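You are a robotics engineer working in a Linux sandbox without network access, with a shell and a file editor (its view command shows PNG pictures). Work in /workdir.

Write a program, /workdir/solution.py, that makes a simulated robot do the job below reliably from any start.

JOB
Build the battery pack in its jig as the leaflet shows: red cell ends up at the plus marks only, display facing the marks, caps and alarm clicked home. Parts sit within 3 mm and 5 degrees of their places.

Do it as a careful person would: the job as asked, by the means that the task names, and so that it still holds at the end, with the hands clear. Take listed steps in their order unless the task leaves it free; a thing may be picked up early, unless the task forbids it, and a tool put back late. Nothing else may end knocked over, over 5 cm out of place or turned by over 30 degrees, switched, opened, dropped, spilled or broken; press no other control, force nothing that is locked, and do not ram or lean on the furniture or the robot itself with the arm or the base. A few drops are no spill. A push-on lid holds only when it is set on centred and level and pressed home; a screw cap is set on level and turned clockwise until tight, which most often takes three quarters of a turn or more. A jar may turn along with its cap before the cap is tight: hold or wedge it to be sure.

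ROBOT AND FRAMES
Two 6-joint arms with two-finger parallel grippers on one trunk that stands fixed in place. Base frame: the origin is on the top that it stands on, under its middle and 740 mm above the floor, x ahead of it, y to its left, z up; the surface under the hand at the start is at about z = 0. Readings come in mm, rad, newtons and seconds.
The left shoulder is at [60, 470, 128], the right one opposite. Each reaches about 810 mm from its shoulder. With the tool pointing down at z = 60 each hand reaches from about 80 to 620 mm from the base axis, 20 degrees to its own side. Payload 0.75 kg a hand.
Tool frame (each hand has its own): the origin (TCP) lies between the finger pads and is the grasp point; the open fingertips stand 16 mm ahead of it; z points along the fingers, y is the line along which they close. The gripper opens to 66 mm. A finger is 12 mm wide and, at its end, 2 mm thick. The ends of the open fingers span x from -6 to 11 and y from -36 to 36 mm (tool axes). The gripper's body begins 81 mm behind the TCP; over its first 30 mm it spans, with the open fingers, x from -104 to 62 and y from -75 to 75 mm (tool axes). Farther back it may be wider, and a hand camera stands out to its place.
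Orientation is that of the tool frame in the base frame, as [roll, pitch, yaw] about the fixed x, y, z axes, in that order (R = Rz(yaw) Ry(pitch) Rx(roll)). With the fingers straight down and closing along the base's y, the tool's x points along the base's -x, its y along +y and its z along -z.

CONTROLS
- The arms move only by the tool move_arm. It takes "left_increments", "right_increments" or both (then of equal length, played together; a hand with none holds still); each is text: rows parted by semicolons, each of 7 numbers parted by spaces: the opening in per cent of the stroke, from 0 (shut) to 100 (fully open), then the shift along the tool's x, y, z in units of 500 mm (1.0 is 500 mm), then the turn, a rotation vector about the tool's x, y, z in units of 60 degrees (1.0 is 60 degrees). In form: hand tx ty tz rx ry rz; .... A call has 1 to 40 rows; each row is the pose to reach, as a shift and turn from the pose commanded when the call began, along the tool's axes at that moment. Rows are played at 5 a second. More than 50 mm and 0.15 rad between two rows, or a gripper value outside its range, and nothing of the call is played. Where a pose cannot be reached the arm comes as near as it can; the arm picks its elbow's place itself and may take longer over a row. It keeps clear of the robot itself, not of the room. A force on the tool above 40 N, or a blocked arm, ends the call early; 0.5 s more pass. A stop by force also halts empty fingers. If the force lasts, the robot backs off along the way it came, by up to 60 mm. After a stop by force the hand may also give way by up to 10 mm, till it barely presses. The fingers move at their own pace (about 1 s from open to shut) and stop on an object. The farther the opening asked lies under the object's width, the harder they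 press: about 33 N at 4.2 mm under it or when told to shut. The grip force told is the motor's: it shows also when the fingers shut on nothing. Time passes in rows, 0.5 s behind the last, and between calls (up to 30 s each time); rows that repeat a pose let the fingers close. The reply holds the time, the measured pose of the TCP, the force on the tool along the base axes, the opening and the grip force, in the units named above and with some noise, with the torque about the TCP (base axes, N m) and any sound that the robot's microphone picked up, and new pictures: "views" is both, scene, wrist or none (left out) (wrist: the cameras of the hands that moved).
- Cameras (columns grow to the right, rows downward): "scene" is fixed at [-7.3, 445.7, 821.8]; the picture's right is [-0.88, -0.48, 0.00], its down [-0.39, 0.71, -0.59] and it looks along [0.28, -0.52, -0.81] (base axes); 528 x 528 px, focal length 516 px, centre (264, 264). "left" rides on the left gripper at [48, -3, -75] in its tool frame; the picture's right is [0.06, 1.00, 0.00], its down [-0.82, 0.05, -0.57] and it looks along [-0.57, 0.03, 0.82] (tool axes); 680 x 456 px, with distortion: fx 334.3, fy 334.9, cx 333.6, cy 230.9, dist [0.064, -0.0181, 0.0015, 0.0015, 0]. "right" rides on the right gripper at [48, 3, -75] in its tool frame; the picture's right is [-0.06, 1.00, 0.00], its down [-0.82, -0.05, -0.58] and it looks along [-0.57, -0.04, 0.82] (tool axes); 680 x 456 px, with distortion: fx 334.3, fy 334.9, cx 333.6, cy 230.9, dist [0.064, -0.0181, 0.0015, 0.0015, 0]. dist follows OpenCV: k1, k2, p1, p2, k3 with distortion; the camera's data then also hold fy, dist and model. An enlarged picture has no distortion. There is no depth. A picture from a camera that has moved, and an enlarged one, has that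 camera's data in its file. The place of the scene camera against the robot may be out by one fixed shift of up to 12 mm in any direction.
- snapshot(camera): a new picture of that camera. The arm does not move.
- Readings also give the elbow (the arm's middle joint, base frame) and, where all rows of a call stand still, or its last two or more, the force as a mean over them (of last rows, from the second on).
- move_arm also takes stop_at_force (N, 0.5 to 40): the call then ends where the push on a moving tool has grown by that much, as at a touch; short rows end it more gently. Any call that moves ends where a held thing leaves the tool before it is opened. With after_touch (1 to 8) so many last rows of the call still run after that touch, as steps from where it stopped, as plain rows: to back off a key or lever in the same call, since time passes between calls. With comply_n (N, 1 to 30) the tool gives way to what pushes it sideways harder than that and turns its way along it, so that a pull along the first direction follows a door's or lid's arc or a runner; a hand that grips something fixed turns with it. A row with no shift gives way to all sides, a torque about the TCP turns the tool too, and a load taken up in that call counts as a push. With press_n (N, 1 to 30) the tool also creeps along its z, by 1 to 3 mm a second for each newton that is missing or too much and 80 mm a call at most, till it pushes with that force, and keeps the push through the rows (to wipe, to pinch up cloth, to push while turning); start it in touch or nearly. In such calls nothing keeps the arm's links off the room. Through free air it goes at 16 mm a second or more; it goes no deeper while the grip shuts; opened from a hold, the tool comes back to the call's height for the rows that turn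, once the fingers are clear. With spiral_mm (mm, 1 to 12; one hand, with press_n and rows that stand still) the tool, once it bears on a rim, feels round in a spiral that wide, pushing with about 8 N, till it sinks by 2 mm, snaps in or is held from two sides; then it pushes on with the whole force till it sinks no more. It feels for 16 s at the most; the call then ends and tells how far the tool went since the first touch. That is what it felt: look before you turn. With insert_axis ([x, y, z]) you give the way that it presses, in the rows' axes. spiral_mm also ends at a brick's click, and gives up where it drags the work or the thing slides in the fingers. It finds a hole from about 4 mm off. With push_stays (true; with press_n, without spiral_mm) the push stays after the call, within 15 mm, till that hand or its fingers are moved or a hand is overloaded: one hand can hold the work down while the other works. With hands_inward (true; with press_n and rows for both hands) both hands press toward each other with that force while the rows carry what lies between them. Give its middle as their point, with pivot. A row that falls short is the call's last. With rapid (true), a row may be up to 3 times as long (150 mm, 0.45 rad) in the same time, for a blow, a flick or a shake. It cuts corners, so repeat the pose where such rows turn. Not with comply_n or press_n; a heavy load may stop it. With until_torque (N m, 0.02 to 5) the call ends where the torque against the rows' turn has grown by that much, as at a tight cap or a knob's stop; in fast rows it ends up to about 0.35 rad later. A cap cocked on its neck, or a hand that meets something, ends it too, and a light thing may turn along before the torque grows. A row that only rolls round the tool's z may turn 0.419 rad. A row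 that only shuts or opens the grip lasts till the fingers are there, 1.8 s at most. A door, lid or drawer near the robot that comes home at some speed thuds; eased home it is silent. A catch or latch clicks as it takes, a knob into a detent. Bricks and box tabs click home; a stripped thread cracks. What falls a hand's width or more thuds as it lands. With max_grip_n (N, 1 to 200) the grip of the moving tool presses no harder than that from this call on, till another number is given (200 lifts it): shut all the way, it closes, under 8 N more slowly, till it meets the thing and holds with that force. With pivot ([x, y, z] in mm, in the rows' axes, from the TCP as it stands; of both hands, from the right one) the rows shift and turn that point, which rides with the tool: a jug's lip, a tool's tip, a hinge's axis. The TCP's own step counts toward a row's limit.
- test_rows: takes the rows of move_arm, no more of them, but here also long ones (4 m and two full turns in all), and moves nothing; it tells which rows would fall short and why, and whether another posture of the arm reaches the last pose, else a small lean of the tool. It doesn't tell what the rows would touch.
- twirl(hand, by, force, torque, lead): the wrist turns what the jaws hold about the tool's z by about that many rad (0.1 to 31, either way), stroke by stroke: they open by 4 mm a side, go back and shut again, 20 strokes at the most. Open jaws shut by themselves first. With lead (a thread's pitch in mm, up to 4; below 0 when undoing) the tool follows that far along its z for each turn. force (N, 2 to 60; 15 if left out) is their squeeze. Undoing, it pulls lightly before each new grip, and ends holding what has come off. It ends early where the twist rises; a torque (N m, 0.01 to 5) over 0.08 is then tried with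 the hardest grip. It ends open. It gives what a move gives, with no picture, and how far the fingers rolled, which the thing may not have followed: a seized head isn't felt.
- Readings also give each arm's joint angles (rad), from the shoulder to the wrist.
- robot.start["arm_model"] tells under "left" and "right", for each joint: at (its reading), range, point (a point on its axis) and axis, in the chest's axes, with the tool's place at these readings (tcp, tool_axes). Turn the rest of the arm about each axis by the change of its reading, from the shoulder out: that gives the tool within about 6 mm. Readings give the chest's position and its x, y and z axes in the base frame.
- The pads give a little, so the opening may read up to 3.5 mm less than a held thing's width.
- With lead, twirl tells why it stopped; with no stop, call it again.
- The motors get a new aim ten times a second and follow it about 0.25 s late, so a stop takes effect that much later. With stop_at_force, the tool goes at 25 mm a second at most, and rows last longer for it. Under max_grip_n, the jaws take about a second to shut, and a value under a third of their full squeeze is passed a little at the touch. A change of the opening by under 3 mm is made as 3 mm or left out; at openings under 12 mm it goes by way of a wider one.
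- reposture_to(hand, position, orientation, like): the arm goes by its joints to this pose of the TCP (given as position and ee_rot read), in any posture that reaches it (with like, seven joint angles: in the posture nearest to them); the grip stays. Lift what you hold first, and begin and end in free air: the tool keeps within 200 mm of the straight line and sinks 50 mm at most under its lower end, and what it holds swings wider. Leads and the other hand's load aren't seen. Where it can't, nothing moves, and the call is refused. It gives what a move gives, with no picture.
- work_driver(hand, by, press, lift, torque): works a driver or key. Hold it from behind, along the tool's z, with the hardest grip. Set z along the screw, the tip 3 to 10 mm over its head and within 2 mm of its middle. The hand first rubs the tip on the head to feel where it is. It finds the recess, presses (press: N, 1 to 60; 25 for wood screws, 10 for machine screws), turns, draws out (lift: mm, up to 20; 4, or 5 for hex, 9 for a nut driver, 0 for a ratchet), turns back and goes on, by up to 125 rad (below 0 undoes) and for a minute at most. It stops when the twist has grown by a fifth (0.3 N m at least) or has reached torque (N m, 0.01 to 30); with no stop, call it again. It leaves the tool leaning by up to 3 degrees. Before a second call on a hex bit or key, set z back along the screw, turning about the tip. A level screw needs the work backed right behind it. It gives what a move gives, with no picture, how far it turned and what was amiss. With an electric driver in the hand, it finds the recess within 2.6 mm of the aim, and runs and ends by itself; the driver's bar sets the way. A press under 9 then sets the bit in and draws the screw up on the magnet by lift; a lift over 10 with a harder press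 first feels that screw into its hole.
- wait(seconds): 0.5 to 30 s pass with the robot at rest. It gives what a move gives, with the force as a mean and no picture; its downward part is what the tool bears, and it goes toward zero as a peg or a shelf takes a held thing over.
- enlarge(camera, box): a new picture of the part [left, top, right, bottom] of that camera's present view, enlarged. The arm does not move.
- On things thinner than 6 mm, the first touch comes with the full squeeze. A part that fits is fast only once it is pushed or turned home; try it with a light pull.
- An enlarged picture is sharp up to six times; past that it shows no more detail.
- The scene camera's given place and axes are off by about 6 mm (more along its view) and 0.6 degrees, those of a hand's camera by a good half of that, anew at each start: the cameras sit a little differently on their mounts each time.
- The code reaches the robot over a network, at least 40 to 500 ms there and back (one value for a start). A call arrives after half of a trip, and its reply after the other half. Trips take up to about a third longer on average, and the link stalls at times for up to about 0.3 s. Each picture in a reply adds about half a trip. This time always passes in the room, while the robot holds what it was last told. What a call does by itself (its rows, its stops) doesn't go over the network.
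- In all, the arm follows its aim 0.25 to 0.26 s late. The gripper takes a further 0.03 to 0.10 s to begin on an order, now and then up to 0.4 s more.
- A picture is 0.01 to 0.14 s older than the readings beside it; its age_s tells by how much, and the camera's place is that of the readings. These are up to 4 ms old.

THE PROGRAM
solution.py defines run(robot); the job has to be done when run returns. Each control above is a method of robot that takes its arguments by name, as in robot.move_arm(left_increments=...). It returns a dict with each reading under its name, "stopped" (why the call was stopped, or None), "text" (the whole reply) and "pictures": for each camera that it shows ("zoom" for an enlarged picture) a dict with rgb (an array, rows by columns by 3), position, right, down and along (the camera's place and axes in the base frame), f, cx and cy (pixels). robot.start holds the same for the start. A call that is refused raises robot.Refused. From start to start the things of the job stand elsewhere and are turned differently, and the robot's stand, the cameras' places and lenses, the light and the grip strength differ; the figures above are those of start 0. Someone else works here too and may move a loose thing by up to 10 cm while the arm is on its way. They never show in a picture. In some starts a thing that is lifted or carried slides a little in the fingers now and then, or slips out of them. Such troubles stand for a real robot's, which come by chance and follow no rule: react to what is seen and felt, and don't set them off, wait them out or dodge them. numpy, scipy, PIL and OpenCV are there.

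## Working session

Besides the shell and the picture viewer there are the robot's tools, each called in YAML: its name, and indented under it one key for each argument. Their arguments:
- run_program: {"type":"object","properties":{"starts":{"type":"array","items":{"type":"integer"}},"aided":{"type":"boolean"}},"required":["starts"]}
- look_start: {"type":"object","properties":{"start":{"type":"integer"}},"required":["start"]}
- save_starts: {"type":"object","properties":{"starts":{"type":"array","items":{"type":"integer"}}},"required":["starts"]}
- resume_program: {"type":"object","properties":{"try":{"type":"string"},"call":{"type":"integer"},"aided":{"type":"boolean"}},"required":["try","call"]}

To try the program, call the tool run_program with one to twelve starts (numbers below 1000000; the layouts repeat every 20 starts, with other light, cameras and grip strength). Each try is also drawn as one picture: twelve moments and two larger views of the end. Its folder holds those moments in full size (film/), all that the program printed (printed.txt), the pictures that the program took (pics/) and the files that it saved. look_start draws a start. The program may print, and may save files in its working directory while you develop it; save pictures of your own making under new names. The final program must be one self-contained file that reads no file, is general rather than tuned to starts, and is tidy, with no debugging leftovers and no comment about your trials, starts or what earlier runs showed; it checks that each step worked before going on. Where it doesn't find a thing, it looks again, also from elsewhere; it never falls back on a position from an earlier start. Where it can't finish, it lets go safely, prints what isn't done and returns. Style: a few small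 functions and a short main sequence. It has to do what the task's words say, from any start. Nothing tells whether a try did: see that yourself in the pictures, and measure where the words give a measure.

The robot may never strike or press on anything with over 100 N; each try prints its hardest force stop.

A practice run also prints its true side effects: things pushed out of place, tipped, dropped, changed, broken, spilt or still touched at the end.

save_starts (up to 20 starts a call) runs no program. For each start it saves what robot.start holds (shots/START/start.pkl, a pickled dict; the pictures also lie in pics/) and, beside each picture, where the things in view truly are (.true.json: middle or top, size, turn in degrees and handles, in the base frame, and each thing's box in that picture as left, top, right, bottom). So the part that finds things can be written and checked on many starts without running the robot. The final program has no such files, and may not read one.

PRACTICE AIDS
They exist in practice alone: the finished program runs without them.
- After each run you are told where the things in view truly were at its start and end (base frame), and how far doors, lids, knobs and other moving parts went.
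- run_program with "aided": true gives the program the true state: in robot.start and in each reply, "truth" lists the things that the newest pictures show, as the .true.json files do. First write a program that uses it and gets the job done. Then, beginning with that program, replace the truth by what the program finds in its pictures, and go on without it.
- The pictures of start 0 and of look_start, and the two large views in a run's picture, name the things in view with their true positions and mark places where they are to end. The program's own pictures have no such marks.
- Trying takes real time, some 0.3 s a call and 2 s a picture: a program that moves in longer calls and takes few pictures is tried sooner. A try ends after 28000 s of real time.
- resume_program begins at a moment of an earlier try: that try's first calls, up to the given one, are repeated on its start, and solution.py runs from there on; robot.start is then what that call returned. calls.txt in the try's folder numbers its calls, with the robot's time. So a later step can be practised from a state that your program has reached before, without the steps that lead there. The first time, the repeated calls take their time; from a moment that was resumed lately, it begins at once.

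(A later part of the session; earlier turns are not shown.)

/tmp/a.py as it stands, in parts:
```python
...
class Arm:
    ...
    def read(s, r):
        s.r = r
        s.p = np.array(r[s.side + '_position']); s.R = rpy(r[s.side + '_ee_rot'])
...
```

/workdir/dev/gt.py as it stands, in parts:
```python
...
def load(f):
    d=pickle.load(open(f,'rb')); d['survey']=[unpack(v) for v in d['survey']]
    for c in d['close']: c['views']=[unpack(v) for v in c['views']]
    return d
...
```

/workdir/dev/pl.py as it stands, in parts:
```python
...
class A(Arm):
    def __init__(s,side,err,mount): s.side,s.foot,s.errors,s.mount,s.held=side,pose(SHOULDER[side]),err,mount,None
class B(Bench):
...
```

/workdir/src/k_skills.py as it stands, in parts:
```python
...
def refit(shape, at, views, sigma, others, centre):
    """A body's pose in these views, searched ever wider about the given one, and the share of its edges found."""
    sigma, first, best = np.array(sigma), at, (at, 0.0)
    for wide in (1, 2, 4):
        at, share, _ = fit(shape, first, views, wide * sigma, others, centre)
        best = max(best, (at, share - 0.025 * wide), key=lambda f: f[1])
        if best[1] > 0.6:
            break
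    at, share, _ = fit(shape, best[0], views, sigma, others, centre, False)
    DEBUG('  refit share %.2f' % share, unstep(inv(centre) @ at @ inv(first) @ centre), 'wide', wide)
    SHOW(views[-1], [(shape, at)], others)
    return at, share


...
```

```bash
cd /workdir && sed -i 's/s.mount,s.held=side,pose(SHOULDER\[side\]),err,mount,None/s.mount,s.held,s.local=side,pose(SHOULDER[side]),err,mount,None,np.eye(4)/' dev/pl.py && python dev/pl.py 0 2 2>&1 | cut -c1-170
```

```text
/workdir/runs/011_start2/data.pkl
cell          [333 215  46] left  cost   2.5 w21 tip [ 2.4  0.  18.6] pick tilt 15 (0.0 s0.0) place tilt 20 (0.0 s0.0)  5.6s
cell          [385 113  43] left  cost   2.4 w21 tip [ 2.4  0.  51.4] pick tilt 19 (0.0 s0.0) place tilt 20 (0.0 s0.0)  4.9s
cell          [273 170  43] left  cost   0.8 w21 tip [-1.2  0.  18.9] pick tilt  9 (0.0 s0.0) place tilt 10 (0.2 s0.0)  4.3s
cell          [394 163  43] left  cost   0.6 w21 tip [ 0.  0. 54.] pick tilt  0 (0.0 s0.0) place tilt  0 (0.0 s0.0)  3.4s
cell          [274 124  44] left  cost   0.5 w21 tip [ 0.  0. 16.] pick tilt  0 (0.0 s0.0) place tilt  0 (0.0 s0.0)  2.8s
cell          [216 227  44] left  cost   0.5 w21 tip [ 0.  0. 54.] pick tilt  1 (0.0 s0.0) place tilt  0 (0.0 s0.0)  1.8s
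spacer        [ 372 -127   27] right cost   2.5 w28 tip [ 0.  -0.7  2.1] pick tilt 10 (1.5 s0.0) place tilt 10 (0.2 s0.0)  0.4s
contact board [187 -65  13] right cost   9.0 w13 tip [ 0.  36.5  7.1] pick tilt 25 (0.0 s0.0) place tilt 20 (0.2 s0.2)  0.4s
lock cap      [ 288 -166   16] right cost   2.7 w16 tip [0.7 0.  3.3] pick tilt 10 (1.1 s0.1) place tilt 10 (0.5 s0.0)  1.0s
lock cap      [ 190 -206    9] right cost   8.1 w16 tip [-3.1  0.   4.7] pick tilt 38 (0.4 s0.0) place tilt 50 (0.8 s0.0)  0.6s
alarm         [ 321 -183   16] right cost  14.4 w38 tip [-1.   0.  17.9] pick tilt 49 (4.0 s0.0) place tilt 40 (0.0 s0.0)  0.5s
socket cap    [ 113 -200    7] right cost  18.3 w21 tip [4. 0. 9.] pick tilt  1 (0.2 s0.0) place tilt  0 (0.3 s0.0) PUT [ 136. -182.    7.] t90 3.8s
socket cap    [ 128 -182    7] right cost   9.3 w21 tip [-1.1  0.   8. ] pick tilt 40 (0.4 s0.0) place tilt 50 (0.0 s0.0)  4.0s
/workdir/runs/012_start10/data.pkl
cell          [325 217  45] left  cost   2.4 w21 tip [-2.4  0.  18.6] pick tilt 17 (0.0 s0.0) place tilt 20 (0.0 s0.0)  5.6s
cell          [206 227  43] left  cost   1.7 w21 tip [-1.2  0.  51.1] pick tilt 10 (0.0 s0.0) place tilt 10 (0.6 s0.2)  4.9s
cell          [266 173  43] left  cost   0.8 w21 tip [-1.2  0.  18.9] pick tilt  9 (0.0 s0.0) place tilt 10 (0.2 s0.0)  4.2s
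cell          [327 128  43] left  cost   0.5 w21 tip [ 0.  0. 54.] pick tilt  0 (0.0 s0.0) place tilt  0 (0.0 s0.0)  3.3s
cell          [266 127  44] left  cost   0.5 w21 tip [ 0.  0. 16.] pick tilt  1 (0.0 s0.0) place tilt  0 (0.0 s0.0)  2.4s
cell          [325 173  43] left  cost   0.5 w21 tip [ 0.  0. 54.] pick tilt  1 (0.0 s0.0) place tilt  0 (0.0 s0.0)  1.7s
spacer        [400 141  18] left  cost   5.4 w28 tip [0. 0. 2.] pick tilt  0 (3.5 s0.0) place tilt  0 (0.4 s0.4)  0.3s
contact board [350 -60  27] right cost   8.3 w13 tip [ 0.  36.   4.5] pick tilt  5 (2.3 s0.0) place tilt  0 (0.1 s0.1)  0.3s
lock cap      [ 215 -131   18] right cost   2.7 w16 tip [1.4 0.  3.5] pick tilt 21 (0.3 s0.0) place tilt 20 (0.6 s0.0)  0.9s
lock cap      [174 -51   8] right cost  31.5 w16 tip [ 2.6  0.  10.3] pick tilt 40 (4.0 s0.0) place tilt 50 (5.0 s1.0) PUT [ 105. -214.    8.] t90 4.0s
lock cap      [ 112 -214    8] right cost   9.4 w16 tip [-3.1  0.   4.7] pick tilt 40 (1.5 s0.0) place tilt 50 (0.8 s0.0)  4.3s
alarm         [ 250 -114   17] right cost  17.6 w38 tip [-3.1  0.  16.4] pick tilt 38 (2.1 s0.2) place tilt 50 (1.4 s0.5) PUT [142. -98.   0.] t0 2.6s
alarm         [142 -98  15] right cost   0.0 w12 tip [ 0.  0. 14.] pick tilt  0 (0.0 s0.0) place tilt  0 (0.0 s0.0)  2.8s
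socket cap    [ 150 -169    8] right cost   8.9 w21 tip [-3.1  0.   6.4] pick tilt 39 (1.2 s0.0) place tilt 50 (0.4 s0.0)  0.4s
```

run_program:
  starts: [0,17,2,10]

```text
start 0: the program ran to its end; ended at 1962 s after 1376 calls; force stops 0; side effects: none; picture: runs/015_start0/film.png
truly, at the start (base frame, mm): battery cell middle [265.0, 207.0, 44.0], turned -90.0 degrees; battery cell middle [265.0, 117.0, 44.0], turned -65.0 degrees; battery cell middle [397.0, 176.0, 44.0], turned 27.0 degrees; battery cell middle [265.0, 162.0, 44.0], turned -15.0 degrees; battery cell middle [379.0, 113.0, 44.0], turned 44.0 degrees; battery cell middle [325.0, 207.0, 44.0], turned 35.0 degrees; cell spacer middle [165.0, 83.0, 8.0], turned 80.0 degrees; contact board middle [423.0, -137.0, 27.0], turned -90.0 degrees; lock cap middle [201.0, -141.0, 16.0], turned 89.0 degrees; lock cap middle [210.0, -204.0, 16.0], turned 16.0 degrees; socket cap middle [258.0, -297.0, 16.0], turned 159.0 degrees; voltage alarm middle [285.0, -215.0, 25.0], turned -90.0 degrees; cell case middle [282.0, -25.0, 52.0], turned -90.0 degrees; green project board middle [327.0, -25.0, 12.0], turned -90.0 degrees; battery pack leaflet middle [599.0, 0.0, 133.0], turned -98.0 degrees; blue club t-shirt middle [342.0, 426.0, 39.0], its own corners (two of the hem, then the upper outer ends) [[347.0, 507.0, 6.0], [365.0, 431.0, 5.0], [244.0, 410.0, 5.0], [415.0, 487.0, 7.0]], the middle of its top edge [289.0, 334.0, 6.0], 17% lying open
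truly, at the end (base frame, mm): battery cell middle [282.0, -63.0, 48.0], turned -66.0 degrees; battery cell middle [282.0, -38.0, 48.0], turned -82.0 degrees; battery cell middle [283.0, -13.0, 48.0], turned 146.0 degrees; battery cell middle [282.0, 12.0, 48.0], turned 165.0 degrees; battery cell middle [282.0, -88.0, 48.0], turned 34.0 degrees; cell spacer middle [283.0, -26.0, 75.0], turned 90.0 degrees; contact board middle [283.0, -26.0, 92.0], turned -90.0 degrees; lock cap middle [282.0, 58.0, 94.0], turned 176.0 degrees; lock cap middle [282.0, -109.0, 94.0], turned 50.0 degrees; socket cap middle [282.0, 14.0, 102.0], turned 91.0 degrees; voltage alarm middle [283.0, -58.0, 102.0], turned -90.0 degrees; blue club t-shirt middle [342.0, 426.0, 39.0], its own corners (two of the hem, then the upper outer ends) [[347.0, 507.0, 6.0], [365.0, 431.0, 5.0], [244.0, 410.0, 5.0], [415.0, 487.0, 7.0]], the middle of its top edge [289.0, 334.0, 6.0], 17% lying open; shirt tub middle [332.0, 435.0, 43.0], turned 180.0 degrees; landing pad middle [307.0, -463.0, 24.0], its own corners [[316.0, -469.0, 1.0], [233.0, -375.0, 10.0], [296.0, -412.0, 90.0], [411.0, -577.0, 1.0]], 19% lying open; cell case middle [282.0, -26.0, 52.0], turned -90.0 degrees
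Trying again: the right arm was stopped (stopped in row 1 (right hand): the held thing left the tool; the commanded pose is now the measured one).
The pack is built.

start 17: the program ran to its end; ended at 1757 s after 1015 calls; force stops 0; side effects: none; picture: runs/015_start17/film.png
truly, at the start (base frame, mm): battery cell middle [226.0, 208.0, 44.0], turned 140.0 degrees; battery cell middle [265.0, 117.0, 44.0], turned -65.0 degrees; battery cell middle [325.0, 162.0, 44.0], turned -40.0 degrees; battery cell middle [265.0, 162.0, 44.0], turned -15.0 degrees; battery cell middle [399.0, 100.0, 44.0], turned 14.0 degrees; battery cell middle [325.0, 207.0, 44.0], turned 35.0 degrees; cell spacer middle [363.0, -137.0, 26.0], turned -90.0 degrees; contact board middle [423.0, -137.0, 27.0], turned -90.0 degrees; lock cap middle [229.0, -109.0, 16.0], turned -76.0 degrees; lock cap middle [133.0, -125.0, 7.0], turned 2.0 degrees; socket cap middle [231.0, -296.0, 16.0], turned -143.0 degrees; voltage alarm middle [312.0, -235.0, 16.0], turned -71.0 degrees; cell case middle [282.0, -25.0, 52.0], turned -90.0 degrees; green project board middle [327.0, -25.0, 12.0], turned -90.0 degrees; battery pack leaflet middle [573.0, -44.0, 133.0], turned -88.0 degrees; blue club t-shirt middle [342.0, 426.0, 39.0], its own corners (two of the hem, then the upper outer ends) [[347.0, 507.0, 6.0], [365.0, 431.0, 5.0], [244.0, 410.0, 5.0], [415.0, 487.0, 7.0]], the middle of its top edge [289.0, 334.0, 6.0], 17% lying open
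truly, at the end (base frame, mm): battery cell middle [281.0, -12.0, 48.0], turned -164.0 degrees; battery cell middle [282.0, -87.0, 48.0], turned -75.0 degrees; battery cell middle [325.0, 162.0, 44.0], turned -40.0 degrees; battery cell middle [282.0, -37.0, 48.0], turned 83.0 degrees; battery cell middle [110.0, -200.0, 10.0], turned 90.0 degrees; battery cell middle [282.0, -62.0, 48.0], turned 56.0 degrees; cell spacer middle [363.0, -137.0, 26.0], turned -90.0 degrees; contact board middle [423.0, -137.0, 27.0], turned -90.0 degrees; lock cap middle [229.0, -109.0, 16.0], turned -76.0 degrees; lock cap middle [133.0, -125.0, 7.0], turned 2.0 degrees; socket cap middle [231.0, -296.0, 16.0], turned -143.0 degrees; voltage alarm middle [312.0, -235.0, 16.0], turned -71.0 degrees; blue club t-shirt middle [342.0, 426.0, 39.0], its own corners (two of the hem, then the upper outer ends) [[347.0, 507.0, 6.0], [365.0, 431.0, 5.0], [244.0, 410.0, 5.0], [415.0, 487.0, 7.0]], the middle of its top edge [289.0, 334.0, 6.0], 17% lying open; landing pad middle [307.0, -463.0, 24.0], its own corners [[316.0, -469.0, 1.0], [233.0, -375.0, 10.0], [296.0, -412.0, 90.0], [411.0, -577.0, 1.0]], 19% lying open; shirt tub middle [332.0, 435.0, 43.0], turned 180.0 degrees; cell case middle [282.0, -25.0, 52.0], turned -90.0 degrees
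Trying again: the left arm was stopped (stopped in row 1 (left hand): the held thing left the tool; the commanded pose is now the measured one).
Trying again: the cell does not sit in its place.
Trying again: the right arm was stopped (stopped in row 6 (right hand): the arm was blocked (upper arm on something outside); the commanded pose is now the measured one).
Trying again: the right arm was stopped (stopped in row 5 (right hand): the arm was blocked (upper arm on something outside); the commanded pose is now the measured one).
Trying again: the right arm was stopped (stopped in row 5 (right hand): the arm was blocked (upper arm on something outside); the commanded pose is now the measured one).
Trying again: the right arm was stopped (stopped in row 5 (right hand): the arm was blocked (upper arm on something outside); the commanded pose is now the measured one).
Trying again: the right arm was stopped (stopped in row 5 (right hand): the arm was blocked (upper arm on something outside); the commanded pose is now the measured one).
Trying again: the right arm was stopped (stopped in row 5 (right hand): the arm was blocked (upper arm on something outside); the commanded pose is now the measured one).
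Not built in: cell, cell, spacer, contact board, lock cap, lock cap, alarm, socket cap.

start 2: the program ran to its end; ended at 2914 s after 1607 calls; force stops 0; side effects: none; picture: runs/015_start2/film.png
truly, at the start (base frame, mm): battery cell middle [208.0, 220.0, 44.0], turned 58.0 degrees; battery cell middle [265.0, 117.0, 44.0], turned -65.0 degrees; battery cell middle [386.0, 155.0, 44.0], turned 147.0 degrees; battery cell middle [265.0, 162.0, 44.0], turned -15.0 degrees; battery cell middle [376.0, 105.0, 44.0], turned -15.0 degrees; battery cell middle [325.0, 207.0, 44.0], turned 35.0 degrees; cell spacer middle [363.0, -137.0, 26.0], turned -90.0 degrees; contact board middle [177.0, -72.0, 12.0], turned 94.0 degrees; lock cap middle [280.0, -173.0, 16.0], turned 93.0 degrees; lock cap middle [182.0, -213.0, 8.0], turned -94.0 degrees; socket cap middle [102.0, -209.0, 7.0], turned -26.0 degrees; voltage alarm middle [314.0, -191.0, 16.0], turned 64.0 degrees; cell case middle [282.0, -25.0, 52.0], turned -90.0 degrees; green project board middle [327.0, -25.0, 12.0], turned -90.0 degrees; blue club t-shirt middle [342.0, 426.0, 39.0], its own corners (two of the hem, then the upper outer ends) [[347.0, 507.0, 6.0], [365.0, 431.0, 5.0], [244.0, 410.0, 5.0], [415.0, 487.0, 7.0]], the middle of its top edge [289.0, 334.0, 6.0], 17% lying open; battery pack leaflet middle [588.0, -16.0, 133.0], turned -87.0 degrees
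truly, at the end (base frame, mm): battery cell middle [283.0, -14.0, 48.0], turned -92.0 degrees; battery cell middle [282.0, 11.0, 48.0], turned 52.0 degrees; battery cell middle [283.0, -63.0, 48.0], turned 12.0 degrees; battery cell middle [283.0, -39.0, 48.0], turned 12.0 degrees; battery cell middle [283.0, 37.0, 48.0], turned -171.0 degrees; battery cell middle [283.0, -88.0, 48.0], turned 63.0 degrees; cell spacer middle [282.0, -26.0, 75.0], turned -90.0 degrees; contact board middle [282.0, -25.0, 92.0], turned -90.0 degrees; lock cap middle [282.0, 58.0, 94.0], turned 62.0 degrees; lock cap middle [282.0, -109.0, 94.0], turned 64.0 degrees; socket cap middle [102.0, -209.0, 7.0], turned -26.0 degrees; voltage alarm middle [282.0, -57.0, 102.0], turned -90.0 degrees; blue club t-shirt middle [342.0, 426.0, 39.0], its own corners (two of the hem, then the upper outer ends) [[347.0, 507.0, 6.0], [365.0, 431.0, 5.0], [244.0, 410.0, 5.0], [415.0, 487.0, 7.0]], the middle of its top edge [289.0, 334.0, 6.0], 17% lying open; landing pad middle [307.0, -463.0, 24.0], its own corners [[316.0, -469.0, 1.0], [233.0, -375.0, 10.0], [296.0, -412.0, 90.0], [411.0, -577.0, 1.0]], 19% lying open; shirt tub middle [332.0, 435.0, 43.0], turned 180.0 degrees; cell case middle [282.0, -26.0, 52.0], turned -90.0 degrees
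Trying again: the place is out of reach.
Trying again: the cell does not sit in its place.
Trying again: the cell does not sit in its place.
Trying again: the right arm was stopped (stopped in row 18 (right hand): the arm was blocked (upper arm on something outside); the commanded pose is now the measured one).
Trying again: the right arm was stopped (stopped in row 9 (right hand): the arm was blocked (upper arm on something outside); the commanded pose is now the measured one).
Trying again: the right arm was stopped (stopped in row 8 (right hand): the arm was blocked (upper arm on something outside); the commanded pose is now the measured one).
Trying again: the right arm was stopped (stopped in row 8 (right hand): the arm was blocked (upper arm on something outside); the commanded pose is now the measured one).
Trying again: the right arm was stopped (stopped in row 8 (right hand): the arm was blocked (upper arm on something outside); the commanded pose is now the measured one).
Trying again: the right arm was stopped (stopped in row 7 (right hand): the arm was blocked (upper arm on something outside); the commanded pose is now the measured one).
Not built in: socket cap.

start 10: the program ran to its end; ended at 1831 s after 1152 calls; force stops 0; side effects: none; picture: runs/015_start10/film.png
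truly, at the start (base frame, mm): battery cell middle [206.0, 217.0, 44.0], turned 25.0 degrees; battery cell middle [265.0, 117.0, 44.0], turned -65.0 degrees; battery cell middle [325.0, 162.0, 44.0], turned -40.0 degrees; battery cell middle [265.0, 162.0, 44.0], turned -15.0 degrees; battery cell middle [325.0, 117.0, 44.0], turned 10.0 degrees; battery cell middle [325.0, 207.0, 44.0], turned 35.0 degrees; cell spacer middle [398.0, 130.0, 17.0], turned 97.0 degrees; contact board middle [347.0, -71.0, 26.0], turned -103.0 degrees; lock cap middle [171.0, -58.0, 7.0], turned 138.0 degrees; lock cap middle [210.0, -140.0, 16.0], turned -85.0 degrees; socket cap middle [145.0, -177.0, 7.0], turned 38.0 degrees; voltage alarm middle [246.0, -123.0, 16.0], turned -73.0 degrees; cell case middle [282.0, -25.0, 52.0], turned -90.0 degrees; green project board middle [327.0, -25.0, 12.0], turned -90.0 degrees; battery pack leaflet middle [565.0, -5.0, 133.0], turned -90.0 degrees; blue club t-shirt middle [342.0, 426.0, 39.0], its own corners (two of the hem, then the upper outer ends) [[347.0, 507.0, 6.0], [365.0, 431.0, 5.0], [244.0, 410.0, 5.0], [415.0, 487.0, 7.0]], the middle of its top edge [289.0, 334.0, 6.0], 17% lying open
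truly, at the end (base frame, mm): battery cell middle [282.0, -63.0, 48.0], turned 118.0 degrees; battery cell middle [282.0, -88.0, 48.0], turned 169.0 degrees; battery cell middle [283.0, -13.0, 48.0], turned 118.0 degrees; battery cell middle [283.0, -38.0, 48.0], turned -8.0 degrees; battery cell middle [282.0, 37.0, 48.0], turned -81.0 degrees; battery cell middle [282.0, 12.0, 48.0], turned -108.0 degrees; cell spacer middle [283.0, -26.0, 75.0], turned 90.0 degrees; contact board middle [282.0, -25.0, 92.0], turned -90.0 degrees; lock cap middle [105.0, -221.0, 8.0], turned 87.0 degrees; lock cap middle [282.0, 58.0, 94.0], turned 32.0 degrees; socket cap middle [145.0, -177.0, 7.0], turned 38.0 degrees; voltage alarm middle [246.0, -123.0, 16.0], turned -73.0 degrees; blue club t-shirt middle [342.0, 426.0, 39.0], its own corners (two of the hem, then the upper outer ends) [[347.0, 507.0, 6.0], [365.0, 431.0, 5.0], [244.0, 410.0, 5.0], [415.0, 487.0, 7.0]], the middle of its top edge [289.0, 334.0, 6.0], 17% lying open; landing pad middle [307.0, -463.0, 24.0], its own corners [[316.0, -469.0, 1.0], [233.0, -375.0, 10.0], [296.0, -412.0, 90.0], [411.0, -577.0, 1.0]], 19% lying open; shirt tub middle [332.0, 435.0, 43.0], turned 180.0 degrees; cell case middle [282.0, -25.0, 52.0], turned -90.0 degrees
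Trying again: the right arm was stopped (stopped in row 3 (right hand): the arm was blocked (upper arm on something outside); the commanded pose is now the measured one).
Trying again: the right arm was stopped (stopped in row 9 (right hand): the arm was blocked (upper arm on something outside); the commanded pose is now the measured one).
Trying again: the right arm was stopped (stopped in row 6 (right hand): the arm was blocked (upper arm on something outside); the commanded pose is now the measured one).
Trying again: the right arm was stopped (stopped in row 6 (right hand): the arm was blocked (upper arm on something outside); the commanded pose is now the measured one).
Trying again: the right arm was stopped (stopped in row 6 (right hand): the arm was blocked (upper arm on something outside); the commanded pose is now the measured one).
Trying again: the right arm was stopped (stopped in row 6 (right hand): the arm was blocked (upper arm on something outside); the commanded pose is now the measured one).
Trying again: the right arm was stopped (stopped in row 6 (right hand): the arm was blocked (upper arm on something outside); the commanded pose is now the measured one).
Not built in: lock cap, alarm, socket cap.
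```

```bash
cd /workdir; for d in runs/015_*; do echo $d; grep -h 'MOVE\|TROUBLE\|TEXT\|left -\?[0-9]\|END\|seated' $d/debug.txt | sed 's/  */ /g' | cut -c1-150; done | head -150
```

```text
runs/015_start0
MOVE cell [317.8 206.72 42.94] left cost 2.5 True t 47.2 tilts 19 20 width 21 cpu 24
 left -1.1
 seated [272.87 -88.67 49.01] off [ 0.43 0.11 0.26 -0.12 0.17 -0. ]
MOVE cell [257.68 205.73 45.07] left cost 2.1 True t 218.7 tilts 8 10 width 21 cpu 30
 left -1.7
 seated [274.16 -64.81 48.76] off [ 0.04 -0.86 -1.01 -0.08 -0.18 0. ]
MOVE cell [256.43 115.93 45.45] left cost 0.9 True t 334.9 tilts 10 10 width 21 cpu 37
 left -1.5
 seated [273.62 -39.47 48.93] off [-0.62 1.01 1.01 0.01 -0.11 0. ]
MOVE cell [389.36 173.29 44.05] left cost 0.7 True t 460.7 tilts 0 0 width 21 cpu 42
 left -1.1
 seated [274.97 -15.91 48.75] off [-0.41 -1.39 -0.13 0.63 0.41 -0. ]
MOVE cell [257.06 160.42 45.33] left cost 0.6 True t 579.7 tilts 0 0 width 21 cpu 47
 left 1.0
 seated [274.78 9.41 49.55] off [ 0.14 -1.09 -1.64 -0.35 -0.33 0. ]
MOVE cell [371.26 110.54 44.66] left cost 0.9 True t 698.2 tilts 1 0 width 21 cpu 49
 left -1.8
 seated [274.03 34.55 48.21] off [ 0.82 0.71 -0.73 0.02 -0.17 -0. ]
MOVE spacer [156.33 81.45 10.02] left cost 1.6 True t 811.3 tilts 11 10 width 28 cpu 51
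 left 0.9
 seated [275.65 -27.48 75.67] off [ 1.34 0.41 1.2 0.32 -0.08 0.14]
MOVE contact board [ 412.79 -139.85 27.37] right cost 10.6 True t 105.4 tilts 20 20 width 13.8 cpu 53
 TEXT 997.9 stopped in row 1 (right hand): the held thing left the tool; the commanded pose is now the measured one ['stopped in row 1 (right hand): t
TROUBLE the right arm was stopped (stopped in row 1 (right hand): the held thing left the tool; the commanded pose is now the measured one)
MOVE contact board [ 411.56 -135.41 26.17] right cost 11.2 True t 1123.6 tilts 12 10 width 13.8 cpu 69
 left 0.4
 seated [274.36 -25.9 92.16] off [ 1. 1.55 1.53 -0.11 -0.34 0.15]
MOVE lock cap [ 192.55 -143.46 15.97] right cost 3.1 True t 1263.9 tilts 10 10 width 16.0 cpu 76
 TEXT 1349.0 None ['heard: snap']
 left 0.0
 pressed, left -5.1 False
 seated [274.24 56.5 93.4 ] off [-0.08 0.59 0.19 -1.02 -0.42 0. ]
MOVE lock cap [ 201.71 -205.97 15.54] right cost 1.0 True t 1413.3 tilts 0 0 width 16.0 cpu 83
 TEXT 1488.8 None ['heard: snap']
 left -0.5
 pressed, left -2.8 False
 seated [ 272.53 -111.31 94.28] off [-0.02 -0.29 0.12 -0.64 0.34 -0. ]
MOVE alarm [ 276.04 -217.26 24.79] right cost 0.0 True t 1543.9 tilts 1 0 width 12.8 cpu 94
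 left 0.3
 TEXT 1633.4 None ['heard: snap']
 pressed, left -0.9 False
 seated [273.06 -60.23 102.21] off [ 0.3 -0.02 -0.47 -0.52 -0.14 -0.04]
MOVE socket cap [ 248.16 -298.66 14.38] right cost 27.6 False t 1683.1 tilts 2 0 width 21.0 cpu 104
MOVE socket cap [ 347.63 -243.94 15.33] right cost 11.9 True t 1814.9 tilts 49 40 width 21.0 cpu 112
 TEXT 1915.6 None ['heard: snap']
 left 1.5
 pressed, left -9.2 False
 seated [275.01 11.44 103.37] off [-1.95 -0.17 2.51 0.34 0.91 0.36]
END real 1047 cpu 114
runs/015_start10
MOVE cell [265.76 126.92 45.02] left cost 2.4 True t 46.7 tilts 18 20 width 21 cpu 25
 left -0.1
 seated [286.4 -77.52 49.06] off [-0.14 0.02 -0.41 -0.06 -0.3 -0. ]
MOVE cell [207.4 227.44 44.65] left cost 1.8 True t 212.7 tilts 8 10 width 21 cpu 31
 left -0.5
 seated [285.26 -52.42 47.92] off [-0.83 -0.84 -0.23 -0.43 0.07 0. ]
MOVE cell [266.09 173.77 44.48] left cost 0.7 True t 324.9 tilts 8 10 width 21 cpu 37
 left -1.1
 seated [285.68 -26.77 48.69] off [-0.18 0.38 0.73 -0.1 -0.29 0. ]
MOVE cell [326.13 172.61 43.62] left cost 0.7 True t 429.8 tilts 1 0 width 21 cpu 42
 left 1.0
 seated [287.34 -3.1 48.65] off [-0.09 1.34 1.43 0.59 0.39 0. ]
MOVE cell [325.44 218.34 44.38] left cost 0.6 True t 540.1 tilts 1 0 width 21 cpu 47
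 left -0.4
 seated [285.3 22.76 48.43] off [ 0.24 -0.11 0.52 -0.71 0.03 -0. ]
MOVE cell [325.78 128.31 43.33] left cost 0.6 True t 647.0 tilts 3 0 width 21 cpu 49
 left -2.8
 seated [284.64 48.3 48.19] off [ 0.7 0. -2.48 0.34 -0.44 -0. ]
MOVE spacer [399.53 142.1 18.26] left cost 8.1 True t 742.0 tilts 3 0 width 28 cpu 51
 left -0.0
 seated [285.38 -13.96 76. ] off [ 1.37 -0.66 0.89 -0.24 0.59 -0.09]
MOVE contact board [350.95 -60. 24.72] right cost 8.4 True t 104.6 tilts 5 0 width 13.8 cpu 53
 left -0.6
 seated [284.62 -13.47 92.4 ] off [-0.34 1.13 0.25 -0.12 -0.33 -0.27]
MOVE lock cap [174.21 -49.65 6.61] right cost 32.1 False t 994.4 tilts 50 40 width 16.0 cpu 64
 TEXT 1112.8 stopped in row 3 (right hand): the arm was blocked (upper arm on something outside); the commanded pose is now the measured one ['the rig
TROUBLE the right arm was stopped (stopped in row 3 (right hand): the arm was blocked (upper arm on something outside); the commanded pose is now the 
 TEXT 1116.2 None ['the right upper arm leant on something, up to 14 N', 'hardest press of base, trunk or arm so far: 68 N', 'stops so far: 1']
 TEXT 1120.5 None ['hardest press of base, trunk or arm so far: 68 N', 'stops so far: 1']
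 TEXT 1121.4 None ['hardest press of base, trunk or arm so far: 68 N', 'stops so far: 1']
 TEXT 1125.1 None ['hardest press of base, trunk or arm so far: 68 N', 'stops so far: 1']
 TEXT 1125.9 None ['hardest press of base, trunk or arm so far: 68 N', 'stops so far: 1']
 TEXT 1130.8 None ['hardest press of base, trunk or arm so far: 68 N', 'stops so far: 1']
 TEXT 1135.2 None ['hardest press of base, trunk or arm so far: 68 N', 'stops so far: 1']
 TEXT 1136.9 None ['hardest press of base, trunk or arm so far: 68 N', 'stops so far: 1']
 TEXT 1137.7 None ['hardest press of base, trunk or arm so far: 68 N', 'stops so far: 1']
 TEXT 1142.6 None ['hardest press of base, trunk or arm so far: 68 N', 'stops so far: 1']
 TEXT 1145.7 None ['hardest press of base, trunk or arm so far: 68 N', 'stops so far: 1']
 TEXT 1146.6 None ['hardest press of base, trunk or arm so far: 68 N', 'stops so far: 1']
 TEXT 1151.3 None ['hardest press of base, trunk or arm so far: 68 N', 'stops so far: 1']
 TEXT 1152.2 None ['hardest press of base, trunk or arm so far: 68 N', 'stops so far: 1']
 TEXT 1157.1 None ['hardest press of base, trunk or arm so far: 68 N', 'stops so far: 1']
 TEXT 1159.4 None ['hardest press of base, trunk or arm so far: 68 N', 'stops so far: 1']
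 TEXT 1162.4 None ['hardest press of base, trunk or arm so far: 68 N', 'stops so far: 1']
 TEXT 1163.5 None ['hardest press of base, trunk or arm so far: 68 N', 'stops so far: 1']
 TEXT 1168.0 None ['hardest press of base, trunk or arm so far: 68 N', 'stops so far: 1']
 TEXT 1168.9 None ['hardest press of base, trunk or arm so far: 68 N', 'stops so far: 1']
 TEXT 1173.7 None ['hardest press of base, trunk or arm so far: 68 N', 'stops so far: 1']
 TEXT 1177.8 None ['hardest press of base, trunk or arm so far: 68 N', 'stops so far: 1']
 TEXT 1178.7 None ['hardest press of base, trunk or arm so far: 68 N', 'stops so far: 1']
 TEXT 1183.5 None ['hardest press of base, trunk or arm so far: 68 N', 'stops so far: 1']
 TEXT 1186.6 None ['hardest press of base, trunk or arm so far: 68 N', 'stops so far: 1']
 TEXT 1187.5 None ['hardest press of base, trunk or arm so far: 68 N', 'stops so far: 1']
 TEXT 1192.1 None ['hardest press of base, trunk or arm so far: 68 N', 'stops so far: 1']
 TEXT 1193.0 None ['hardest press of base, trunk or arm so far: 68 N', 'stops so far: 1']
 TEXT 1205.0 None ['hardest press of base, trunk or arm so far: 68 N', 'stops so far: 1']
 TEXT 1207.3 None ['hardest press of base, trunk or arm so far: 68 N', 'stops so far: 1']
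 TEXT 1208.2 None ['hardest press of base, trunk or arm so far: 68 N', 'stops so far: 1']
 TEXT 1213.4 None ['hardest press of base, trunk or arm so far: 68 N', 'stops so far: 1']
 TEXT 1215.1 None ['hardest press of base, trunk or arm so far: 68 N', 'stops so far: 1']
 TEXT 1216.0 None ['hardest press of base, trunk or arm so far: 68 N', 'stops so far: 1']
 TEXT 1222.9 None ['hardest press of base, trunk or arm so far: 68 N', 'stops so far: 1']
 TEXT 1224.6 None ['hardest press of base, trunk or arm so far: 68 N', 'stops so far: 1']
 TEXT 1225.5 None ['hardest press of base, trunk or arm so far: 68 N', 'stops so far: 1']
MOVE lock cap [ 213.87 -130.89 15.79] right cost 3.1 True t 1225.5 tilts 20 20 width 16.0 cpu 84
 TEXT 1231.9 None ['hardest press of base, trunk or arm so far: 68 N', 'stops so far: 1']
 TEXT 1235.4 None ['hardest press of base, trunk or arm so far: 68 N', 'stops so far: 1']
 TEXT 1236.3 None ['hardest press of base, trunk or arm so far: 68 N', 'stops so far: 1']
 TEXT 1237.6 None ['hardest press of base, trunk or arm so far: 68 N', 'stops so far: 1']
 TEXT 1238.7 None ['hardest press of base, trunk or arm so far: 68 N', 'stops so far: 1']
 TEXT 1239.8 None ['hardest press of base, trunk or arm so far: 68 N', 'stops so far: 1']
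 TEXT 1240.9 None ['hardest press of base, trunk or arm so far: 68 N', 'stops so far: 1']
 TEXT 1242.0 None ['hardest press of base, trunk or arm so far: 68 N', 'stops so far: 1']
 TEXT 1243.1 None ['hardest press of base, trunk or arm so far: 68 N', 'stops so far: 1']
 TEXT 1244.2 None ['hardest press of base, trunk or arm so far: 68 N', 'stops so far: 1']
 TEXT 1245.3 None ['hardest press of base, trunk or arm so far: 68 N', 'stops so far: 1']
 TEXT 1246.4 None ['hardest press of base, trunk or arm so far: 68 N', 'stops so far: 1']
 TEXT 1247.4 None ['hardest press of base, trunk or arm so far: 68 N', 'stops so far: 1']
 TEXT 1248.8 None ['hardest press of base, trunk or arm so far: 68 N', 'stops so far: 1']
 TEXT 1249.9 None ['hardest press of base, trunk or arm so far: 68 N', 'stops so far: 1']
 TEXT 1251.0 None ['hardest press of base, trunk or arm so far: 68 N', 'stops so far: 1']
 TEXT 1252.1 None ['hardest press of base, trunk or arm so far: 68 N', 'stops so far: 1']
 TEXT 1253.2 None ['hardest press of base, trunk or arm so far: 68 N', 'stops so far: 1']
 TEXT 1254.3 None ['hardest press of base, trunk or arm so far: 68 N', 'stops so far: 1']
 TEXT 1255.5 None ['hardest press of base, trunk or arm so far: 68 N', 'stops so far: 1']
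 TEXT 1256.6 None ['hardest press of base, trunk or arm so far: 68 N', 'stops so far: 1']
 TEXT 1257.7 None ['hardest press of base, trunk or arm so far: 68 N', 'stops so far: 1']
 TEXT 1258.9 None ['hardest press of base, trunk or arm so far: 68 N', 'stops so far: 1']
 TEXT 1260.0 None ['hardest press of base, trunk or arm so far: 68 N', 'stops so far: 1']
 TEXT 1261.1 None ['hardest press of base, trunk or arm so far: 68 N', 'stops so far: 1']
 TEXT 1262.6 None ['hardest press of base, trunk or arm so far: 68 N', 'stops so far: 1']
 TEXT 1263.9 None ['hardest press of base, trunk or arm so far: 68 N', 'stops so far: 1']
 TEXT 1265.0 None ['hardest press of base, trunk or arm so far: 68 N', 'stops so far: 1']
 TEXT 1266.0 None ['hardest press of base, trunk or arm so far: 68 N', 'stops so far: 1']
 TEXT 1267.2 None ['hardest press of base, trunk or arm so far: 68 N', 'stops so far: 1']
 TEXT 1268.2 None ['hardest press of base, trunk or arm so far: 68 N', 'stops so far: 1']
 TEXT 1269.4 None ['hardest press of base, trunk or arm so far: 68 N', 'stops so far: 1']
 TEXT 1270.5 None ['hardest press of base, trunk or arm so far: 68 N', 'stops so far: 1']
 TEXT 1271.6 None ['hardest press of base, trunk or arm so far: 68 N', 'stops so far: 1']
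```

```bash
cd /workdir; cat > dev/ev.sh <<'E'
#!/bin/bash
# dev/ev.sh run_prefix [pattern]
for d in runs/$1*; do echo "== $d"; grep -h "${2:-TROUBLE\|END}" $d/debug.txt | grep -v 'None \[.hardest\|None \[.stops' | sed 's/  */ /g' | cut -c1-${3:-150}; done
E
chmod +x dev/ev.sh; python - <<'E'
import pickle,numpy as np,re
np.set_printoptions(precision=0,suppress=True,linewidth=170)
for r in ('10','17','2'):
    C=pickle.load(open(f'runs/015_start{r}/calls.pkl','rb'))
    ts=[float(m) for m in re.findall(r'TEXT ([\d.]+) stopped.*upper arm', open(f'runs/015_start{r}/debug.txt').read())]
    for t in ts[:3]:
        i=[c[1] for c in C].index(t); print(r,t,C[i][0],C[i-1][3],'->',C[i][3])
    for s in ('left','right'):
        Q=np.array([c[3] for c in C if c[0]==s]); print(s,Q.min(0),Q.max(0))
E
grep -h 'leant\|hardest' runs/015_start{2,17}/debug.txt | grep -v "None \['hardest" | cut -c1-400 | head -4;  grep -h hardest runs/015_start{2,17}/debug.txt | tail -1
```

```text
10 1112.8 right [ 72. -40. 142.  10.  69.  12.] -> [ 73. -43. 143.   9.  68.  10.]
10 1358.6 right [ 71. -22. 115.   8.  71.  49.] -> [ 74. -43. 136.   5.  69.  16.]
10 1451.6 right [ 70. -35. 126.   3.  77.  46.] -> [ 74. -43. 135.   3.  73.  26.]
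left [-102.  -23.   29.  -11.   53. -143.] [-16.  46. 132.  47. 104. 117.]
right [  10.  -43.   38.  -90.   41. -107.] [103.  43. 143.  37. 104. 139.]
17 1274.7 right [ 91. -35. 136. -15.  74.  47.] -> [ 87. -42. 138. -10.  75.  29.]
17 1370.9 right [ 71. -36. 120.  -1.  83.  43.] -> [ 74. -43. 127.  -1.  80.  27.]
17 1465.5 right [ 71. -36. 120.  -1.  82.  42.] -> [ 73. -43. 127.  -0.  80.  27.]
left [-112.  -52.   39.  -38.   43. -145.] [-16.  41. 151.  92. 118. 140.]
right [  -9.  -51.   48.  -68.   45. -135.] [117.  50. 149.  52. 102. 140.]
2 2390.0 right [ 48.  40.  51.  35. 110.  57.] -> [ 77. -44. 137.   9.  69.  10.]
2 2494.4 right [ 76. -39. 129.   6.  73.  42.] -> [ 79. -44. 137.   3.  69.  23.]
2 2597.8 right [ 75. -39. 129.   6.  72.  42.] -> [ 78. -45. 136.   3.  69.  23.]
left [-102.  -62.   30.  -34.   50. -139.] [-19.  46. 148.  54. 107. 128.]
right [   5.  -47.   45.  -51.   44. -139.] [105.  42. 142.  45. 112. 155.]
  TEXT 2071.2 None ['the right upper arm leant on something, up to 30 N']
  TEXT 2072.8 None ['the right upper arm leant on something, up to 44 N', 'hardest press of base, trunk or arm so far: 44 N']
  TEXT 2193.9 None ['heard: snap', 'hardest press of base, trunk or arm so far: 44 N']
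  TEXT 2353.5 None ['heard: snap', 'hardest press of base, trunk or arm so far: 44 N']
  TEXT 1756.8 None ['the right upper arm leant on something, up to 20 N', 'hardest press of base, trunk or arm so far: 54 N', 'stops so far: 6']
```

View /workdir/runs/015_start17/film.png

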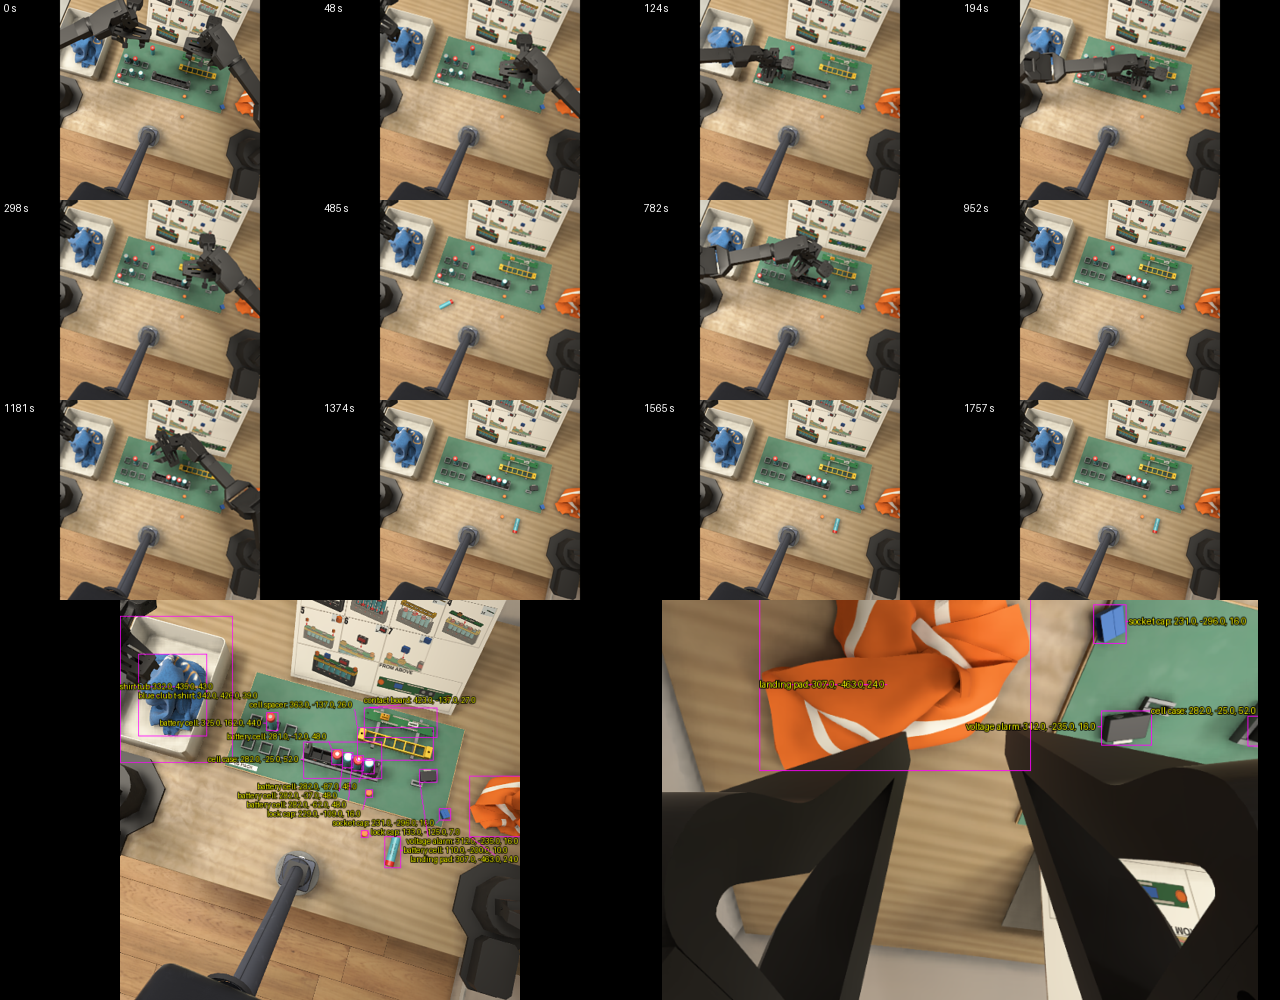

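```bash
cd /workdir; for r in 17 2; do echo == $r; grep -v '    step\|hardest' runs/015_start$r/debug.txt | sed 's/  */ /g' | grep -v 'total\|merits' | awk '/^MOVE/{m=1} /^TROUBLE/{print; m=0} m' | tr -d '\n' | sed 's/MOVE/\nMOVE/g; s/TROUBLE/\nTROUBLE/g; s/refit share/\n   r/g; s/sight [a-z]* share/\n   s/g' | cut -c1-170 | awk '/^MOVE/{n++} {b[n]=b[n] "\n" $0; if (/TROUBLE/ && !/upper|was stopped/ || /False t/) k[n]=1; if (/^MOVE/) h[n]=$0} END{for(i=1;i<=n;i++) print (k[i]? b[i] : h[i])}' | head -60; done
```

```text
== 17
MOVE cell [265.84 128.71 45.51] left cost 2.5 True t 44.0 tilts 19 20 width 21 cpu 25 
MOVE cell [226.62 219.14 44.58] left cost 2.3 True t 201.0 tilts 9 10 width 21 cpu 31 

MOVE cell [326.42 218.91 44.59] left cost 38.0 False t 361.0 tilts 40 50 width 21 cpu 61 
   s 0.65 [0.11 0.39 1.44 0. 0.14 0.03] [0.43 0.53 0.2 0.15 0.14 0.06] 
   r 0.69 [-0.28 -0.51 0.65 0.08 1.37 0.01] wide 1 [show 6] gripped 19.8 of 21.0 [-0.84 0.35 -0.04 -0.24 -0.03 -0.36] 
   s 0.67 [ 0.54 3.73 0.31 0.45 -0.02 -0.33] [0.57 0.57 0.39 0.1 0.1 0.09] 
   r 0.81 [ 0.03 0.04 -0.02 -0.61 -0.03 -0.54] wide 1 [show 7] 
   s 0.74 [ 1.03 -0.96 1.96 -0.03 0.02 0.12] [0.66 0.69 0.47 0.08 0.09 0.1 ] 
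   s 0.88 [ 0.03 -0.11 -0.1 0.03 -0. 0.01] [0.99 0.82 0.9 0.19 0.19 0.16]

MOVE cell [115.57 160.68 11.92] right cost 18.4 False t 349.8 tilts 42 50 width 21 cpu 69 
   s 0.00  
   r 0.82 [-1.15 -2.15 -0.36 -1.53 -1.5 -0.19] wide 1 [show 8] gripped 19.9 of 21.0 [-2.84 -1.03 -0.76 0.21 -0.73 0.1 ] 
   s 0.75 [-5.12 -4.89 0.2 -0.53 0.84 0.39] [0.65 0.69 0.61 0.14 0.12 0.07] 
   r 0.72 [-0.74 0.76 0.05 0.62 -0.01 0.03] wide 1 [show 9] 
   s 0.67 [-3.47 0.39 0.77 -0.24 0.14 -0.04] [0.6 0.66 0.51 0.07 0.07 0.13] 
   s 0.88 [-0.13 -0.14 -0.24 0.06 -0.02 -0.03] [0.99 0.82 0.89 0.19 0.19 0.16]
MOVE cell [ 116.07 -186.86 36.29] right cost 0.6 True t 600.5 tilts 2 0 width 21 cpu 74 
MOVE cell [267.12 173.53 44.79] left cost 0.9 True t 484.7 tilts 9 10 width 21 cpu 81 

MOVE cell [227.46 217.67 44.53] left cost 0.7 True t 839.7 tilts 0 0 width 21 cpu 86 
   s 0.74 [ 0.19 -0.5 0.98 -0.11 -0. -0.09] [0.52 0.45 0.22 0.11 0.13 0.09] 
   r 0.72 [ 0.05 -0.22 -0.72 -0.13 -0.47 0. ] wide 1 [show 21] gripped 19.8 of 21.0 [ 0.75 -0.68 0.18 -0.2 0.55 0.09] 
   s 0.66 [-1.41 0.85 0.13 0.18 0.37 0.05] [0.49 0.56 0.43 0.1 0.1 0.08] 
   r 0.73 [ 0.1 -0.23 0.87 -0.14 -0.07 -0.02] wide 1 [show 22] 
   r 0.64 [-0.29 1.4 -3.61 0.18 -0.64 0.13] wide 4 [show 23] left 3.8 
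   r 0.79 [ 0.87 -1.87 4.25 -0.28 0.96 -0. ] wide 1 [show 24] seated [283.92 -1.78 48.84] off [-1.87 -0.84 4.25 0.86 0.52 -0. ]
TROUBLE the cell does not sit in its place
MOVE cell [283.13 -1.73 48.34] right cost 0.7 True t 1045.6 tilts 1 0 width 21 cpu 110 

MOVE cell [400.69 111.71 45.67] right cost 32.1 False t 1165.4 tilts 49 40 width 21 cpu 118 
   s 0.69 [-0.61 -1.57 0.54 -0.09 0.09 0.07] [0.44 0.47 0.38 0.11 0.1 0.07] 
   r 0.79 [-0.44 -1.25 -2.03 0.92 0.34 -0. ] wide 1 [show 29] gripped 19.9 of 21.0 [ 0.87 1.67 0.14 -0.04 -0.06 -0.14] 
   s 0.80 [ 4.18 4.32 2.78 0.86 -0.6 -0.39] [0.77 0.67 0.44 0.13 0.13 0.07] 
   r 0.70 [-0.81 0.02 2.04 -0.03 0.21 -0.05] wide 1 [show 30]
TROUBLE the right arm was stopped (stopped in row 6 (right hand): the arm was blocked (upper arm on something outside); the commanded pose is now the measured one)
TROUBLE the right arm was stopped (stopped in row 5 (right hand): the arm was blocked (upper arm on something outside); the commanded pose is now the measured one)
TROUBLE the right arm was stopped (stopped in row 5 (right hand): the arm was blocked (upper arm on something outside); the commanded pose is now the measured one)
TROUBLE the right arm was stopped (stopped in row 5 (right hand): the arm was blocked (upper arm on something outside); the commanded pose is now the measured one)
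TROUBLE the right arm was stopped (stopped in row 5 (right hand): the arm was blocked (upper arm on something outside); the commanded pose is now the measured one)
TROUBLE the right arm was stopped (stopped in row 5 (right hand): the arm was blocked (upper arm on something outside); the commanded pose is now the measured one)
== 2

MOVE cell [333.98 215.38 44.03] left cost 2.7 True t 48.9 tilts 18 20 width 21 cpu 25 
   s 0.64 [ 0.53 -1.49 1.67 -0.08 -0.03 -0.1 ] [0.47 0.51 0.25 0.14 0.12 0.1 ] 
   r 0.58 [-1.05 -0.79 0.08 -1.11 1.51 -0.01] wide 4 [show 1] gripped 19.8 of 21.0 [ 0.98 0.47 -0.04 -0.28 0.25 0.14] 
   s 0.73 [-2.42 0.62 0.77 0.2 0.19 -0.18] [0.35 0.61 0.41 0.13 0.08 0.1 ] 
   r 0.71 [ 0.5 -0.47 0.53 -1.07 0.19 0.21] wide 1 [show 2] 
   r 0.68 [-0.76 1.88 2.54 1.67 1.15 -0.06] wide 2 [show 3]
TROUBLE the place is out of reach

MOVE cell [113.04 145.63 36.67] right cost 2.5 True t 328.9 tilts 20 20 width 21 cpu 52 
   s 0.70 [ 0.13 -2.26 1.92 0.01 0.12 -0.1 ] [0.45 0.58 0.64 0.14 0.12 0.13] 
   r 0.77 [ 2.08 0.26 -3.06 0.32 0.77 0.01] wide 1 [show 5] gripped 19.8 of 21.0 [ 0.33 -0.14 0.49 -0.18 0.01 0.16] 
   s 0.66 [ 1.04 -0.15 -1.25 0.04 0.2 -0.21] [0.42 0.59 0.47 0.08 0.07 0.09] 
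   r 0.63 [ 0.55 -1.04 0.09 -0.83 -0.05 -0.01] wide 1 [show 6] 
   r 0.48 [ 0.01 3.02 -10.42 -0.34 -0.4 0.06] wide 4 [show 7] left 35.6 [show 8] 
   s 0.67 [-1.31 1.69 -1.6 0.23 0.5 0.15] [0.41 0.68 0.63 0.09 0.07 0.1 ] 
   r 0.57 [-0.64 0.01 -0.6 -0.36 -3.53 0.11] wide 4 [show 9] 
   r 0.54 [ 0.54 -0.1 -4.66 -0.6 -0.36 0.19] wide 4 [show 10] left 5.3 
   r 0.65 [ 1.97 -2.2 5.96 0.76 1.04 -0.01] wide 1 [show 11] seated [293.89 -82.65 49.5 ] off [ 2.75 -2.62 -5.92 -1.03 -0.77 0.01]
TROUBLE the cell does not sit in its place
MOVE cell [290.71 -77.92 48.92] right cost 0.1 True t 652.8 tilts 4 0 width 21 cpu 83 
MOVE cell [394.9 163.22 43.65] left cost 2.4 True t 578.7 tilts 18 20 width 21 cpu 91 
MOVE cell [273.37 170.48 43.53] left cost 0.8 True t 913.3 tilts 10 10 width 21 cpu 97 
MOVE cell [216.1 227.43 44.11] left cost 0.6 True t 1041.0 tilts 0 0 width 21 cpu 103 

MOVE cell [274.68 124.06 44.72] left cost 0.6 True t 1161.7 tilts 2 0 width 21 cpu 107 
   s 0.66 [-0.13 -1.01 0.22 -0.23 0.09 0.02] [0.33 0.38 0.17 0.09 0.08 0.08] 
   r 0.55 [-0.87 0.26 -0.37 1.09 1.42 0. ] wide 4 [show 28] gripped 19.8 of 21.0 [-0.18 -0.25 -1.2 -0.06 0.09 0.28] 
   s 0.64 [-1.97 0.04 -0.35 0.02 0.42 -0.11] [0.53 0.62 0.45 0.11 0.1 0.08] 
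   r 0.67 [-0.62 0.03 -0.14 0.01 -0.06 -0. ] wide 1 [show 29] 
   r 0.66 [-0.63 0.08 -4.23 0.26 0.34 -0.01] wide 4 [show 30] left 4.9 
   r 0.76 [ 0.8 -0.63 4.98 -0.28 -0.05 0. ] wide 1 [show 31] seated [291.34 18.96 48.96] off [-0.23 0.83 -4.99 -0.12 -0.25 0. ]
TROUBLE the cell does not sit in its place
MOVE cell [290.29 21.07 48.86] left cost 0.6 True t 1398.7 tilts 2 0 width 21 cpu 129 
MOVE cell [385.23 113.16 43.59] left cost 0.7 True t 1530.2 tilts 0 0 width 21 cpu 131 
MOVE spacer [ 373.35 -129.28 27.28] right cost 1.7 True t 1383.5 tilts 11 10 width 28 cpu 133 
MOVE contact board [186.9 -65.56 11.94] right cost 8.8 True t 1781.1 tilts 15 10 width 13.8 cpu 136 
MOVE lock cap [ 289.82 -166.33 15.75] right cost 3.1 True t 1936.3 tilts 20 20 width 16.0 cpu 143 
MOVE lock cap [ 192.91 -204.97 7.81] right cost 9.0 True t 2098.8 tilts 38 50 width 16.0 cpu 150 
MOVE alarm [ 323.98 -183.29 14.26] right cost 16.4 True t 2247.9 tilts 51 40 width 38.0 cpu 164 
```

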